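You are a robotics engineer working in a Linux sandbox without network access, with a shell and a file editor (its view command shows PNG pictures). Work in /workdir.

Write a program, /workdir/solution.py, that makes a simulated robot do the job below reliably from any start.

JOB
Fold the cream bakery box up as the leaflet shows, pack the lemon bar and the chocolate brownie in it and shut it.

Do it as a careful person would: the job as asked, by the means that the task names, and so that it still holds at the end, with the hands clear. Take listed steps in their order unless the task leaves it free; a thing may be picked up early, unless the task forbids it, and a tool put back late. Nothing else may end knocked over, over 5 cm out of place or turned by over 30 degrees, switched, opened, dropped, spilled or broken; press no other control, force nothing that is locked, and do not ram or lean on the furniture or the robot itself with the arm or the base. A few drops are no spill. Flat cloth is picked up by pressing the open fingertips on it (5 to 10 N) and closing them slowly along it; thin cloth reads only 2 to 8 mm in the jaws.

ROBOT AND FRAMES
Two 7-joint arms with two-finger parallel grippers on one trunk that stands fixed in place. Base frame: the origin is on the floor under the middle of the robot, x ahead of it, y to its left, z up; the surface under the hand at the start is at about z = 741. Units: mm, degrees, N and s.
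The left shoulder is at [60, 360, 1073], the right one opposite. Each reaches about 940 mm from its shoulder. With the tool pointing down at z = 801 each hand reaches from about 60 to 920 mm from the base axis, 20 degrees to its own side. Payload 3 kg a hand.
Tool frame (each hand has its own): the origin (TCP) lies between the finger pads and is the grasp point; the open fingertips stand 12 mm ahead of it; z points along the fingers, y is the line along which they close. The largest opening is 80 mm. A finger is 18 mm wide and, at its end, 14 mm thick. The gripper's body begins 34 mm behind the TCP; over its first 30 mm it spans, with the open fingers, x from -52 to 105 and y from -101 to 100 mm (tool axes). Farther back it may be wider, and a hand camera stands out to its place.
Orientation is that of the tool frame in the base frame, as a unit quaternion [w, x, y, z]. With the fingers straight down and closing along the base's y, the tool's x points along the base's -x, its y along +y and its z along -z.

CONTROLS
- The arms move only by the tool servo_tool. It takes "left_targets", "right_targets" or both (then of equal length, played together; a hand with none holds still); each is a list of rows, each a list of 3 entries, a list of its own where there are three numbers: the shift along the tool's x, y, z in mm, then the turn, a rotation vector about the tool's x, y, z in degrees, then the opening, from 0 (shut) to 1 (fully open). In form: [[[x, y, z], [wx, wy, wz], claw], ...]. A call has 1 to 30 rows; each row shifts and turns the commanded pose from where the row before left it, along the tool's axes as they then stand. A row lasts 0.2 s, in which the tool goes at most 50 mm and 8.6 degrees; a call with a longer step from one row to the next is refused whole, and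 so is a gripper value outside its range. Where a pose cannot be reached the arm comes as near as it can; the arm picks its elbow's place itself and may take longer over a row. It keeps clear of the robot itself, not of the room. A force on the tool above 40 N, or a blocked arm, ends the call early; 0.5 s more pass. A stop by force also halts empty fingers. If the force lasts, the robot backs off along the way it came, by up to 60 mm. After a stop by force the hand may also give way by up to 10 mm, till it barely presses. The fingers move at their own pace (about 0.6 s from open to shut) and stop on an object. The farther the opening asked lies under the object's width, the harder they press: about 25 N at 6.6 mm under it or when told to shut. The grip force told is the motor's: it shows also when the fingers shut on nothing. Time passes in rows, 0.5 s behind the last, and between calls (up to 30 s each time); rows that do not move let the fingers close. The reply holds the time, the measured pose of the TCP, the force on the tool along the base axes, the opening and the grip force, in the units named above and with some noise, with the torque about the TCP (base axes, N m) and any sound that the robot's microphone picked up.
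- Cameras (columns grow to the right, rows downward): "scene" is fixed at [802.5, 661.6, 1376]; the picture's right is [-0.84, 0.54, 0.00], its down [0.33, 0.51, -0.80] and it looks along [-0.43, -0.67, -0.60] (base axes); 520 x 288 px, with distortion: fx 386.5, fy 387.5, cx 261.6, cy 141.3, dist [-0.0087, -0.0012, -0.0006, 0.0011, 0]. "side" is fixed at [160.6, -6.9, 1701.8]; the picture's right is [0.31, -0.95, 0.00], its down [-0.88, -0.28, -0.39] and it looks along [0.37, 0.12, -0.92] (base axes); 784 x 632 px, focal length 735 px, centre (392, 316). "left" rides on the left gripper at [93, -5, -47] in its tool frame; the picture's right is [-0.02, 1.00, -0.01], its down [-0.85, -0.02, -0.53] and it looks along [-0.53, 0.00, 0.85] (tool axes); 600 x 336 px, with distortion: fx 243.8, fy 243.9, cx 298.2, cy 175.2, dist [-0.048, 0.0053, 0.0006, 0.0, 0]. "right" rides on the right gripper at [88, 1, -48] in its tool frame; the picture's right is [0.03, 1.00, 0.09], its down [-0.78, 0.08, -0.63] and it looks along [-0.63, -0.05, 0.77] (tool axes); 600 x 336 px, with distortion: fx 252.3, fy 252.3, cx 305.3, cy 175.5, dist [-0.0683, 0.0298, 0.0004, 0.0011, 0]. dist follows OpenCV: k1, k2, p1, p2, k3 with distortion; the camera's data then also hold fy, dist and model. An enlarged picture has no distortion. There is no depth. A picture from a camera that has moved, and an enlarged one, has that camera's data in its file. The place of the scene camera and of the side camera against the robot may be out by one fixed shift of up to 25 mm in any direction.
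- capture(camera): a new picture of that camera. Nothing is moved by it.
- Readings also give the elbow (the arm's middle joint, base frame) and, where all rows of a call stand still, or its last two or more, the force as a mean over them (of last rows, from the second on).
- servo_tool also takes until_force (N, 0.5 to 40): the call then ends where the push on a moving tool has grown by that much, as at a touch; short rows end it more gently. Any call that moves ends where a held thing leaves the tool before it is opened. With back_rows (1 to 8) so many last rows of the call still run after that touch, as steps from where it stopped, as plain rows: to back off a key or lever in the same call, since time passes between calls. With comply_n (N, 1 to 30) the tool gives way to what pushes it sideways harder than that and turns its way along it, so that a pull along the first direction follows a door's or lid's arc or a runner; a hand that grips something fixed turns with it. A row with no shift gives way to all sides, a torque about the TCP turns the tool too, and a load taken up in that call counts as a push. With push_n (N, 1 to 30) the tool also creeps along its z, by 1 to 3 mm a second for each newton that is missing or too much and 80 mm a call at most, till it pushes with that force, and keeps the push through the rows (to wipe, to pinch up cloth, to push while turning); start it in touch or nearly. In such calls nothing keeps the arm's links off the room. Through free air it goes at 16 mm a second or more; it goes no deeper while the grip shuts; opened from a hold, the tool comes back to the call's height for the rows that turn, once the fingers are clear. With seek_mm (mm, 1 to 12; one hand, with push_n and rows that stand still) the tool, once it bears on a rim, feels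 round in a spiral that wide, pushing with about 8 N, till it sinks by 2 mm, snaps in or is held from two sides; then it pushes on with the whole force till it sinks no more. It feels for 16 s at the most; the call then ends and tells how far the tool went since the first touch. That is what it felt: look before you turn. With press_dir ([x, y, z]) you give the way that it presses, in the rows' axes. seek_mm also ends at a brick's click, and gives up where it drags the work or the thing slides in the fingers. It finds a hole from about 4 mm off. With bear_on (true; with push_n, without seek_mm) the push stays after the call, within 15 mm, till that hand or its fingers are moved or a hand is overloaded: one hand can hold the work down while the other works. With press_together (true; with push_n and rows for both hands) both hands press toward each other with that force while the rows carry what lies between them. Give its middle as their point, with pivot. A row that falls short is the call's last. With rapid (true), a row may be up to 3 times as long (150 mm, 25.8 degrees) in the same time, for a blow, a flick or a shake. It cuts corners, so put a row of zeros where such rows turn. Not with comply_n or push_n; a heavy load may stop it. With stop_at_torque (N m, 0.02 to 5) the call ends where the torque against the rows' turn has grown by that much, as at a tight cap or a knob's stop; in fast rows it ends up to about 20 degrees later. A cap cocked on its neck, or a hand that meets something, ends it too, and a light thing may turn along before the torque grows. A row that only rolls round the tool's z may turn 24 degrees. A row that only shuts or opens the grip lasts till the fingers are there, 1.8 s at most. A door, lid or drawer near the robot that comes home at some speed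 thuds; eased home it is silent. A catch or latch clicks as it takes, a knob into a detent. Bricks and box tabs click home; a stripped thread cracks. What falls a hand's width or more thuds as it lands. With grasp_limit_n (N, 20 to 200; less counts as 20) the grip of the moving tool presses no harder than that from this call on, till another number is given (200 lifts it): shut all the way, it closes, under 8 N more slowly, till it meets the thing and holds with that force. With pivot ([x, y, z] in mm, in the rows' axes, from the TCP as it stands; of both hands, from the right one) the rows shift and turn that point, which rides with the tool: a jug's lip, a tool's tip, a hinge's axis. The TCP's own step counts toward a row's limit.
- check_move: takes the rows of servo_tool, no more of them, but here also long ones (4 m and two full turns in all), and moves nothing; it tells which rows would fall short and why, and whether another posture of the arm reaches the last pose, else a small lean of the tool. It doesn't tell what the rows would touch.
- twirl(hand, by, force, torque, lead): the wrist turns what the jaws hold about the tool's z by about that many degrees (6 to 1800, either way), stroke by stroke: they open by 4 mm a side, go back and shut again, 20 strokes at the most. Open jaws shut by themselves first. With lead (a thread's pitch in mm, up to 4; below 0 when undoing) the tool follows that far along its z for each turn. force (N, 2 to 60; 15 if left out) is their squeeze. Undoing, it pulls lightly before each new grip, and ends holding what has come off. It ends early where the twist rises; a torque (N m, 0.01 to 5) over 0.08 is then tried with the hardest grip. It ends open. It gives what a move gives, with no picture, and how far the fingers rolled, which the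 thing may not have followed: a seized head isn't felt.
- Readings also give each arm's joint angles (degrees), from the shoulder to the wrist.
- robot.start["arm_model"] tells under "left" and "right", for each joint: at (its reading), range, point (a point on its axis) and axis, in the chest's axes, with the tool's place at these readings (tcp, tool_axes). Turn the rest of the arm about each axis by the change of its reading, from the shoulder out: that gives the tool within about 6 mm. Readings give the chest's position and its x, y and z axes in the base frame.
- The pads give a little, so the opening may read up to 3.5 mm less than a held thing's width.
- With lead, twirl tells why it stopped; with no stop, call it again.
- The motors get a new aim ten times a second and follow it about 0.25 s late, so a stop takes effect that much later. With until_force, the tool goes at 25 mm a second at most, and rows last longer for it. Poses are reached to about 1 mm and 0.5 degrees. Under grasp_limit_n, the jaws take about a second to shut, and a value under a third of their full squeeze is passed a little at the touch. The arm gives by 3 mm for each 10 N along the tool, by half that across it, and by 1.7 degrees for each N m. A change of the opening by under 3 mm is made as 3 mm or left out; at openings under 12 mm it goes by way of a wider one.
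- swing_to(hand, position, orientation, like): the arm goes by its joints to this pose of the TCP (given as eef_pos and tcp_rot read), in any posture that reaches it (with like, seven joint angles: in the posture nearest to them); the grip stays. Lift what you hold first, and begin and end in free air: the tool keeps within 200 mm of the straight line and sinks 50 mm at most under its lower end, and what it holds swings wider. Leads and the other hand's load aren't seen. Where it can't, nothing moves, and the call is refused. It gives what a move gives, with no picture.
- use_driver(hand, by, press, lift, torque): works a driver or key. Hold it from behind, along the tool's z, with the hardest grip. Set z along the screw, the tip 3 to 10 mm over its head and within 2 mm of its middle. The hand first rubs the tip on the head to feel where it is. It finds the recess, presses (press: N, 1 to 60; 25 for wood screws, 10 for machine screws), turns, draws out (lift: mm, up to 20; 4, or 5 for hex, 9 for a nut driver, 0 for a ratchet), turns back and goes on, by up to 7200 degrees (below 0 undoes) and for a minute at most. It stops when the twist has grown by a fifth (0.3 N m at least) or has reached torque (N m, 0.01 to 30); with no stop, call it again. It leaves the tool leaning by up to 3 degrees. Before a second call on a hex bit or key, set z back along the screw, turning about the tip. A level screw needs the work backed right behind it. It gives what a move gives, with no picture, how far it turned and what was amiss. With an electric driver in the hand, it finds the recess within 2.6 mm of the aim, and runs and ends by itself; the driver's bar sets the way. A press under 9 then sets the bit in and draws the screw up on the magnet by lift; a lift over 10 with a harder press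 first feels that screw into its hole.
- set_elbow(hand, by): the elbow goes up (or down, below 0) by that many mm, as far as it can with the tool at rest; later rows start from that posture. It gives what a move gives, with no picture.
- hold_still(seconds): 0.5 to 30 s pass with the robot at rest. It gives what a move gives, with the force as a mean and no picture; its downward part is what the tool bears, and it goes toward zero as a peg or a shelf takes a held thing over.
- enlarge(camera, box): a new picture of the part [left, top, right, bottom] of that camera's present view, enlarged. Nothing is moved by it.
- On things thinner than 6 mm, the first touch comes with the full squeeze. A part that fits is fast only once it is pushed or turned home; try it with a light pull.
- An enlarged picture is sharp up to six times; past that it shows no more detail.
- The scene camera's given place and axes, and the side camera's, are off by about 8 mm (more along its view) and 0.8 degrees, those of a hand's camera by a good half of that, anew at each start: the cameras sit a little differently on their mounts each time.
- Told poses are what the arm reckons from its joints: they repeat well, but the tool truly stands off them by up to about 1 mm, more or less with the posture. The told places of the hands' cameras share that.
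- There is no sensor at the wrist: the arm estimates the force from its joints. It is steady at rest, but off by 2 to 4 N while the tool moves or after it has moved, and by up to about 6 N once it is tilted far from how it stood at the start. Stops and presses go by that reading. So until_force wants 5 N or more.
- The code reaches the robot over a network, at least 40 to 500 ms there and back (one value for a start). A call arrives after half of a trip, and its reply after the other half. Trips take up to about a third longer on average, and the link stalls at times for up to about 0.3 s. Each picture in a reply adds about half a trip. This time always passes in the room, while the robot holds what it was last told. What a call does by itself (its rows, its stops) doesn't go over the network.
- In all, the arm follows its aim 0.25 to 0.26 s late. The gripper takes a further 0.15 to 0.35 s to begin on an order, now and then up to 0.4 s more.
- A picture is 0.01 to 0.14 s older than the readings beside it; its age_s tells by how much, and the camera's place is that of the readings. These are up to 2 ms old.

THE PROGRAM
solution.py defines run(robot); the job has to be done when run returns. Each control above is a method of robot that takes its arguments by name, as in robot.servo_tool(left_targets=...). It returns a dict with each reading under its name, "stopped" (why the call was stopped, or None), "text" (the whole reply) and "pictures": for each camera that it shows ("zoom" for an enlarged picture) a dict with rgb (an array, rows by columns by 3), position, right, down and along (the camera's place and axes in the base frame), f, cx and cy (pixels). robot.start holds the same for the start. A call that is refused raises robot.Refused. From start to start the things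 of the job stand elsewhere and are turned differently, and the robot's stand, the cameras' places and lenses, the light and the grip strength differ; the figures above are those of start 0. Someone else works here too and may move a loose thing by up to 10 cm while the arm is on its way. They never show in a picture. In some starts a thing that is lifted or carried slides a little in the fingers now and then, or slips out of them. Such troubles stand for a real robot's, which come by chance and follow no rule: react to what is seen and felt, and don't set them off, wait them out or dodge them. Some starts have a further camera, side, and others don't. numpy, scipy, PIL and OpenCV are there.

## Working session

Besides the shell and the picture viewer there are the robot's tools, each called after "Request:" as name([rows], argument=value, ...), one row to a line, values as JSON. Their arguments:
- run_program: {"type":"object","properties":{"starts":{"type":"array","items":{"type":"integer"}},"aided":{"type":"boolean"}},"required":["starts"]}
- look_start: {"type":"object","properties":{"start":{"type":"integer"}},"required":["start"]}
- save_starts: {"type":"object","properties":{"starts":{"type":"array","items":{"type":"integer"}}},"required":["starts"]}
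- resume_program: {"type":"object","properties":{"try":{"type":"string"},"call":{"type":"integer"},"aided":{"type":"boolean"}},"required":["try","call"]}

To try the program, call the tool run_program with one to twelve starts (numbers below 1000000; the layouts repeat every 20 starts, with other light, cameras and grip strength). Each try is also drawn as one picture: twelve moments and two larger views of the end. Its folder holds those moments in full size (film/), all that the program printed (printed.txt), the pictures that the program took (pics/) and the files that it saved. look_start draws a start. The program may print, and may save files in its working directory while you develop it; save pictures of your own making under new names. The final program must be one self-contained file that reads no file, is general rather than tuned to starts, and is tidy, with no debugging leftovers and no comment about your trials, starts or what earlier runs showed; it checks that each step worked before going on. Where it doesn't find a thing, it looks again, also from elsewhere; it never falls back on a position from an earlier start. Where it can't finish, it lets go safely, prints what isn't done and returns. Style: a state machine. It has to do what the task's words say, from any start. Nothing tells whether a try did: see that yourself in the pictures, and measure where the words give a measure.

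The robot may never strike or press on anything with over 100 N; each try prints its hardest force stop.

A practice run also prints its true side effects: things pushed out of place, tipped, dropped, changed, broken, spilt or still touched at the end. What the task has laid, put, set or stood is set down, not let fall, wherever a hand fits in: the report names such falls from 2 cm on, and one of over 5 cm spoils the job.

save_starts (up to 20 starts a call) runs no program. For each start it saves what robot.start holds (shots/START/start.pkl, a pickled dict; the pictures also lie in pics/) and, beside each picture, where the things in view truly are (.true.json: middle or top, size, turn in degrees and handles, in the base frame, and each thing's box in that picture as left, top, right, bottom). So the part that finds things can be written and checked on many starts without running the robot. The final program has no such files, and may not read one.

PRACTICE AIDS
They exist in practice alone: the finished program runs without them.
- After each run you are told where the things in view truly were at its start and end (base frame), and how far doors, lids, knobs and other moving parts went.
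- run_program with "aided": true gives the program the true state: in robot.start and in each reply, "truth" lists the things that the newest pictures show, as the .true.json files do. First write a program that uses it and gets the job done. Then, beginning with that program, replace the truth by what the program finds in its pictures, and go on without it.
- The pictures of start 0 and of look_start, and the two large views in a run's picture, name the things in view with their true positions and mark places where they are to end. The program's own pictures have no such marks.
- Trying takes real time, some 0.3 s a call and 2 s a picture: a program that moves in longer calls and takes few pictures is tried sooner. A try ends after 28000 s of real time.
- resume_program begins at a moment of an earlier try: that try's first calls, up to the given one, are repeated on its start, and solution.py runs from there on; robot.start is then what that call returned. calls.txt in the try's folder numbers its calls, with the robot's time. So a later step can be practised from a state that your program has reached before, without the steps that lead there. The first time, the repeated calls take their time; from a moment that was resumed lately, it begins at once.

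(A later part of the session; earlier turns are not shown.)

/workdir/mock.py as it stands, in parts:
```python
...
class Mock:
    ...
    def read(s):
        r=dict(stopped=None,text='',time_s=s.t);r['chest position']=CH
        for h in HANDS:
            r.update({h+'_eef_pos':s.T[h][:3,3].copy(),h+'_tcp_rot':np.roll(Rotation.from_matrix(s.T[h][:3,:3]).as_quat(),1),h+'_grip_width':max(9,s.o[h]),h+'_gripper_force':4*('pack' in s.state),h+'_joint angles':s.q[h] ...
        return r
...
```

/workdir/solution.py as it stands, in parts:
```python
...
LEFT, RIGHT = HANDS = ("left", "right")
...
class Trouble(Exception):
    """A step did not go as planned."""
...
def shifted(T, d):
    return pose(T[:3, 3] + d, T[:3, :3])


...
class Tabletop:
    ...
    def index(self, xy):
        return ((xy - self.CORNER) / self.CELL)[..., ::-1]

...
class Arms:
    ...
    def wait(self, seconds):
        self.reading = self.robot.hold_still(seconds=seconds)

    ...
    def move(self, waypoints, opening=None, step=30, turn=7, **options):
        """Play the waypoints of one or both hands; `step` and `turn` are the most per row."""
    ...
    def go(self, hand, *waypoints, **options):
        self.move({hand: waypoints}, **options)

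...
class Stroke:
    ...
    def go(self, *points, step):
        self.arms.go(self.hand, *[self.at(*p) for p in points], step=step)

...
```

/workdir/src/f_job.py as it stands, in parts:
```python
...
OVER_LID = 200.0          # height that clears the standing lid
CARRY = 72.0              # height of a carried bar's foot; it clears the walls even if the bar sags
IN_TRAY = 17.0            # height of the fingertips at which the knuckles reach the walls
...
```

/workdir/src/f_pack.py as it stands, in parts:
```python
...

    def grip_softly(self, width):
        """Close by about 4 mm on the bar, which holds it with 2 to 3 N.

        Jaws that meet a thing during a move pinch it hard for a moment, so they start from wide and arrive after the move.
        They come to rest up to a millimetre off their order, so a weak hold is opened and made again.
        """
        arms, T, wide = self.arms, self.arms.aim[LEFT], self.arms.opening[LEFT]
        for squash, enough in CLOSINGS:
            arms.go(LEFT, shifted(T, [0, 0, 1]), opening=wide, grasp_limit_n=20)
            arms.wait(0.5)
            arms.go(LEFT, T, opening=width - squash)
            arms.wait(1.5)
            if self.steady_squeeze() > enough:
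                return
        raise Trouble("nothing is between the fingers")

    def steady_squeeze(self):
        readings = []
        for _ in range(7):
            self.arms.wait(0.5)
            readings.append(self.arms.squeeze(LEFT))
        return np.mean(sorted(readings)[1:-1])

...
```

Request:
resume_program(try="080_start87", call=312)

```text
start 87: the program ran to its end; ended at 1480 s after 748 calls; force stops 0; side effects: lemon bar is still touched; picture: runs/090_start87/film.png
truly, at the start (base frame, mm): cream bakery box middle [419.0, -73.0, 740.0], turned 167.0 degrees; lemon bar middle [472.0, 321.0, 762.0], turned -50.0 degrees; cream bakery box inside top [418.0, -75.0, 742.0], turned 167.0 degrees; chocolate brownie middle [438.0, 236.0, 762.0], turned -20.0 degrees; cream bakery box left side middle [519.0, -97.0, 740.0], turned to 0.0 degrees (shut 90.0, open 0.0); cream bakery box left back ear middle [496.0, -192.0, 740.0], turned to 0.0 degrees (shut 90.0, open 0.0); serving board middle [457.0, 283.0, 744.0], turned 148.0 degrees; cream bakery box left front ear middle [542.0, 1.0, 740.0], turned to -0.0 degrees (shut 90.0, open 0.0); cream bakery box back wall middle [396.0, -169.0, 740.0], turned to -0.0 degrees (shut 90.0, open 0.0); bakery box leaflet middle [804.0, -114.0, 871.0], turned -107.0 degrees; cream bakery box front wall middle [441.0, 23.0, 740.0], turned to -0.0 degrees (shut 90.0, open 0.0); cream bakery box left lid wing middle [465.0, -283.0, 740.0], turned to 0.0 degrees (shut 90.0, open 0.0); cream bakery box wall top middle [447.0, 47.0, 740.0], turned to -0.0 degrees (shut 90.0, open 0.0); cream bakery box inner wall middle [453.0, 71.0, 740.0], turned to 0.0 degrees (shut 90.0, open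 0.0); cream bakery box lid middle [375.0, -259.0, 740.0], turned to -0.0 degrees (shut 90.0, open 0.0); cream bakery box right side middle [318.0, -49.0, 740.0], turned to 0.0 degrees (shut 90.0, open 0.0)
truly, at the end (base frame, mm): cream bakery box middle [530.0, 49.0, 740.0], turned 121.0 degrees; lemon bar middle [470.0, 324.0, 762.0], turned -50.0 degrees; cream bakery box inside top [529.0, 48.0, 742.0], turned 121.0 degrees; chocolate brownie middle [438.0, 236.0, 762.0], turned -20.0 degrees; serving board middle [457.0, 283.0, 744.0], turned 148.0 degrees; cream bakery box right side middle [488.0, 119.0, 762.0], turned to 88.6 degrees (shut 90.0, open 0.0); cream bakery box right front ear middle [564.0, 134.0, 762.0], turned to 89.7 degrees (shut 90.0, open 0.0); cream bakery box front wall middle [596.0, 89.0, 762.0], turned to 89.4 degrees (shut 90.0, open 0.0); cream bakery box inner wall middle [590.0, 85.0, 763.0], turned to 97.3 degrees (shut 90.0, open 0.0); cream bakery box wall top middle [593.0, 87.0, 784.0], turned to 81.6 degrees (shut 90.0, open 0.0); cream bakery box right back ear middle [435.0, 59.0, 762.0], turned to 83.3 degrees (shut 90.0, open 0.0); cream bakery box left lid wing middle [408.0, -125.0, 754.0], turned to 56.1 degrees (shut 90.0, open 0.0); cream bakery box left back ear middle [496.0, -39.0, 762.0], turned to 85.8 degrees (shut 90.0, open 0.0); cream bakery box left side middle [572.0, -21.0, 762.0], turned to 88.6 degrees (shut 90.0, open 0.0); bakery box leaflet middle [804.0, -114.0, 871.0], turned -107.0 degrees; cream bakery box left front ear middle [621.0, 40.0, 762.0], turned to 89.7 degrees (shut 90.0, open 0.0)
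truly, parts that move: cream bakery box left side turns from 90 (shut) to 0 (open) degrees: 0 at the start, 0 to 146.5 on the way, 88.6 at the end; cream bakery box left back ear turns from 90 (shut) to 0 (open) degrees: 0 at the start, -27.9 to 165.2 on the way, 85.8 at the end; cream bakery box left front ear turns from 90 (shut) to 0 (open) degrees: -0 at the start, -27.9 to 162.3 on the way, 89.7 at the end; cream bakery box back wall turns from 90 (shut) to 0 (open) degrees: -0 at the start, -0.5 to 0.1 on the way, -0.1 at the end; cream bakery box front wall turns from 90 (shut) to 0 (open) degrees: -0 at the start, -0.1 to 90.7 on the way, 89.4 at the end; cream bakery box left lid wing turns from 90 (shut) to 0 (open) degrees: 0 at the start, 0 to 105.3 on the way, 56.1 at the end; cream bakery box wall top turns from 90 (shut) to 0 (open) degrees: -0 at the start, -0.2 to 98 on the way, 81.6 at the end; cream bakery box inner wall turns from 90 (shut) to 0 (open) degrees: 0 at the start, 0 to 107.4 on the way, 97.3 at the end
order 45.5 30.5:+0.6,+0.6,+0.6 | 30.0:-1.0,+0.0,+0.0 | 29.5:+0.2,+0.2,+0.2 | 29.0:+1.7,-0.3,-0.1 | 28.5:-0.1,+0.4,-0.3 | 28.0:+0.0,+0.0,+0.0 | 27.5:+0.0,+0.2,+0.4 | 27.0:+0.6,-0.3,-0.3 | 26.5:-0.3,-0.3,-0.3 | 26.0:+1.7,+1.7,-0.1
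T 26.5 overshoots at [] end pct [-1.6 -1.2 -0.7  0.   0.6] F by fives [2.1 1.5 1.3 1.7 1.3 1.4 1.6 1.7 1.3 1.5] E [2.4 1.4 1.4 1.3 1.4 1.4 1.3 1.4 1.5 1.5]
T 30.5 overshoots at [] end pct [-1.  -1.  -1.  -0.9  0.2] F by fives [1.7 1.5 1.6 1.3 1.7 1.5 1.5] E [1.4 1.2 1.4 1.4 1.4 1.1 1.2]
```

Request:
resume_program(try="080_start97", call=351)

```text
start 97: the program ran to its end; ended at 2144 s after 748 calls; force stops 0; side effects: lemon bar is still touched; picture: runs/091_start97/film.png
truly, at the start (base frame, mm): cream bakery box middle [545.0, -101.0, 744.0], turned 166.0 degrees; lemon bar middle [425.0, 202.0, 765.0], turned 169.0 degrees; cream bakery box inside top [545.0, -102.0, 745.0], turned 166.0 degrees; chocolate brownie middle [534.0, 196.0, 765.0], turned -90.0 degrees; cream bakery box lid middle [497.0, -286.0, 744.0], turned to 0.0 degrees (shut 90.0, open 0.0); cream bakery box back wall middle [521.0, -196.0, 744.0], turned to -0.0 degrees (shut 90.0, open 0.0); cream bakery box left lid wing middle [587.0, -312.0, 744.0], turned to 0.0 degrees (shut 90.0, open 0.0); cream bakery box left back ear middle [621.0, -221.0, 744.0], turned to 0.0 degrees (shut 90.0, open 0.0); serving board middle [474.0, 186.0, 747.0], turned 89.0 degrees; cream bakery box lid flap middle [475.0, -371.0, 744.0], turned to 0.0 degrees (shut 90.0, open 0.0); cream bakery box right lid wing middle [406.0, -265.0, 744.0], turned to 0.0 degrees (shut 90.0, open 0.0); cream bakery box right back ear middle [421.0, -169.0, 744.0], turned to 0.0 degrees (shut 90.0, open 0.0); cream bakery box left side middle [645.0, -126.0, 744.0], turned to 0.0 degrees (shut 90.0, open 0.0); cream bakery box right side middle [445.0, -75.0, 744.0], turned to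 0.0 degrees (shut 90.0, open 0.0); cream bakery box inner wall middle [582.0, 42.0, 744.0], turned to 0.0 degrees (shut 90.0, open 0.0); bakery box leaflet middle [818.0, -135.0, 875.0], turned -86.0 degrees
truly, at the end (base frame, mm): cream bakery box middle [540.0, -43.0, 744.0], turned 130.0 degrees; lemon bar middle [419.0, 203.0, 765.0], turned 169.0 degrees; cream bakery box inside top [538.0, -44.0, 745.0], turned 130.0 degrees; chocolate brownie middle [534.0, 196.0, 765.0], turned -90.0 degrees; serving board middle [474.0, 186.0, 747.0], turned 89.0 degrees; cream bakery box right side middle [486.0, 20.0, 765.0], turned to 88.6 degrees (shut 90.0, open 0.0); cream bakery box right front ear middle [560.0, 47.0, 766.0], turned to 89.6 degrees (shut 90.0, open 0.0); cream bakery box right back ear middle [446.0, -47.0, 766.0], turned to 87.8 degrees (shut 90.0, open 0.0); cream bakery box left lid wing middle [447.0, -234.0, 757.0], turned to 55.9 degrees (shut 90.0, open 0.0); cream bakery box inner wall middle [593.0, 2.0, 767.0], turned to 98.5 degrees (shut 90.0, open 0.0); cream bakery box front wall middle [598.0, 7.0, 765.0], turned to 89.4 degrees (shut 90.0, open 0.0); cream bakery box wall top middle [596.0, 5.0, 787.0], turned to 80.4 degrees (shut 90.0, open 0.0); cream bakery box left back ear middle [520.0, -135.0, 766.0], turned to 86.5 degrees (shut 90.0, open 0.0); cream bakery box left side middle [593.0, -105.0, 765.0], turned to 88.6 degrees (shut 90.0, open 0.0); cream bakery box back wall middle [465.0, -106.0, 744.0], turned to -0.0 degrees (shut 90.0, open 0.0); cream bakery box left front ear middle [631.0, -37.0, 766.0], turned to 89.6 degrees (shut 90.0, open 0.0)
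truly, parts that move: cream bakery box lid turns from 90 (shut) to 0 (open) degrees: 0 at the start, -0.2 to 0.1 on the way, 0 at the end; cream bakery box back wall turns from 90 (shut) to 0 (open) degrees: -0 at the start, -0.4 to 0.4 on the way, -0 at the end; cream bakery box left lid wing turns from 90 (shut) to 0 (open) degrees: 0 at the start, 0 to 102.1 on the way, 55.9 at the end; cream bakery box left back ear turns from 90 (shut) to 0 (open) degrees: 0 at the start, -27.9 to 164.2 on the way, 86.5 at the end; cream bakery box lid flap turns from 90 (shut) to 0 (open) degrees: 0 at the start, 0 to 162.6 on the way, 97.3 at the end; cream bakery box right lid wing turns from 90 (shut) to 0 (open) degrees: 0 at the start, 0 to 98.9 on the way, 53.8 at the end; cream bakery box right back ear turns from 90 (shut) to 0 (open) degrees: 0 at the start, -30.4 to 163 on the way, 87.8 at the end; cream bakery box left side turns from 90 (shut) to 0 (open) degrees: 0 at the start, 0 to 146.4 on the way, 88.6 at the end
order 47.7 30.5:-0.5,+0.4,+0.4 | 30.0:+0.4,+0.9,+0.0 | 29.5:+0.0,+0.0,+1.4 | 29.0:-0.4,-0.4,-0.4 | 28.5:-0.2,-0.2,-0.2 | 28.0:-0.2,-0.2,-0.2 | 27.5:-0.2,-0.2,-0.2 | 27.0:-1.1,-1.1,-0.9 | 26.5:+1.1,-0.4,+1.6 | 26.0:+1.3,+1.3,+1.3
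T 29.0 overshoots at [] end pct [-0.7 -0.5 -0.4  0.   0.5] F by fives [3.1 2.7 3.  3.  2.7 2.8 2.1 2.3 2.2 2.3] E [3.8 3.6 3.8 3.9 3.5 3.7 2.8 2.8 2.8 3.1]
T 26.0 overshoots at [] end pct [-1.3 -0.7  0.2  0.4  0.4] F by fives [2.1 1.5 2.3 1.7 2.2 1.8 2.4] E [2.9 2.3 2.7 2.6 3.  2.7 2.7]
```

```bash
cd /workdir && cp final_v1.py solution.py
```

```text
(no output)
```

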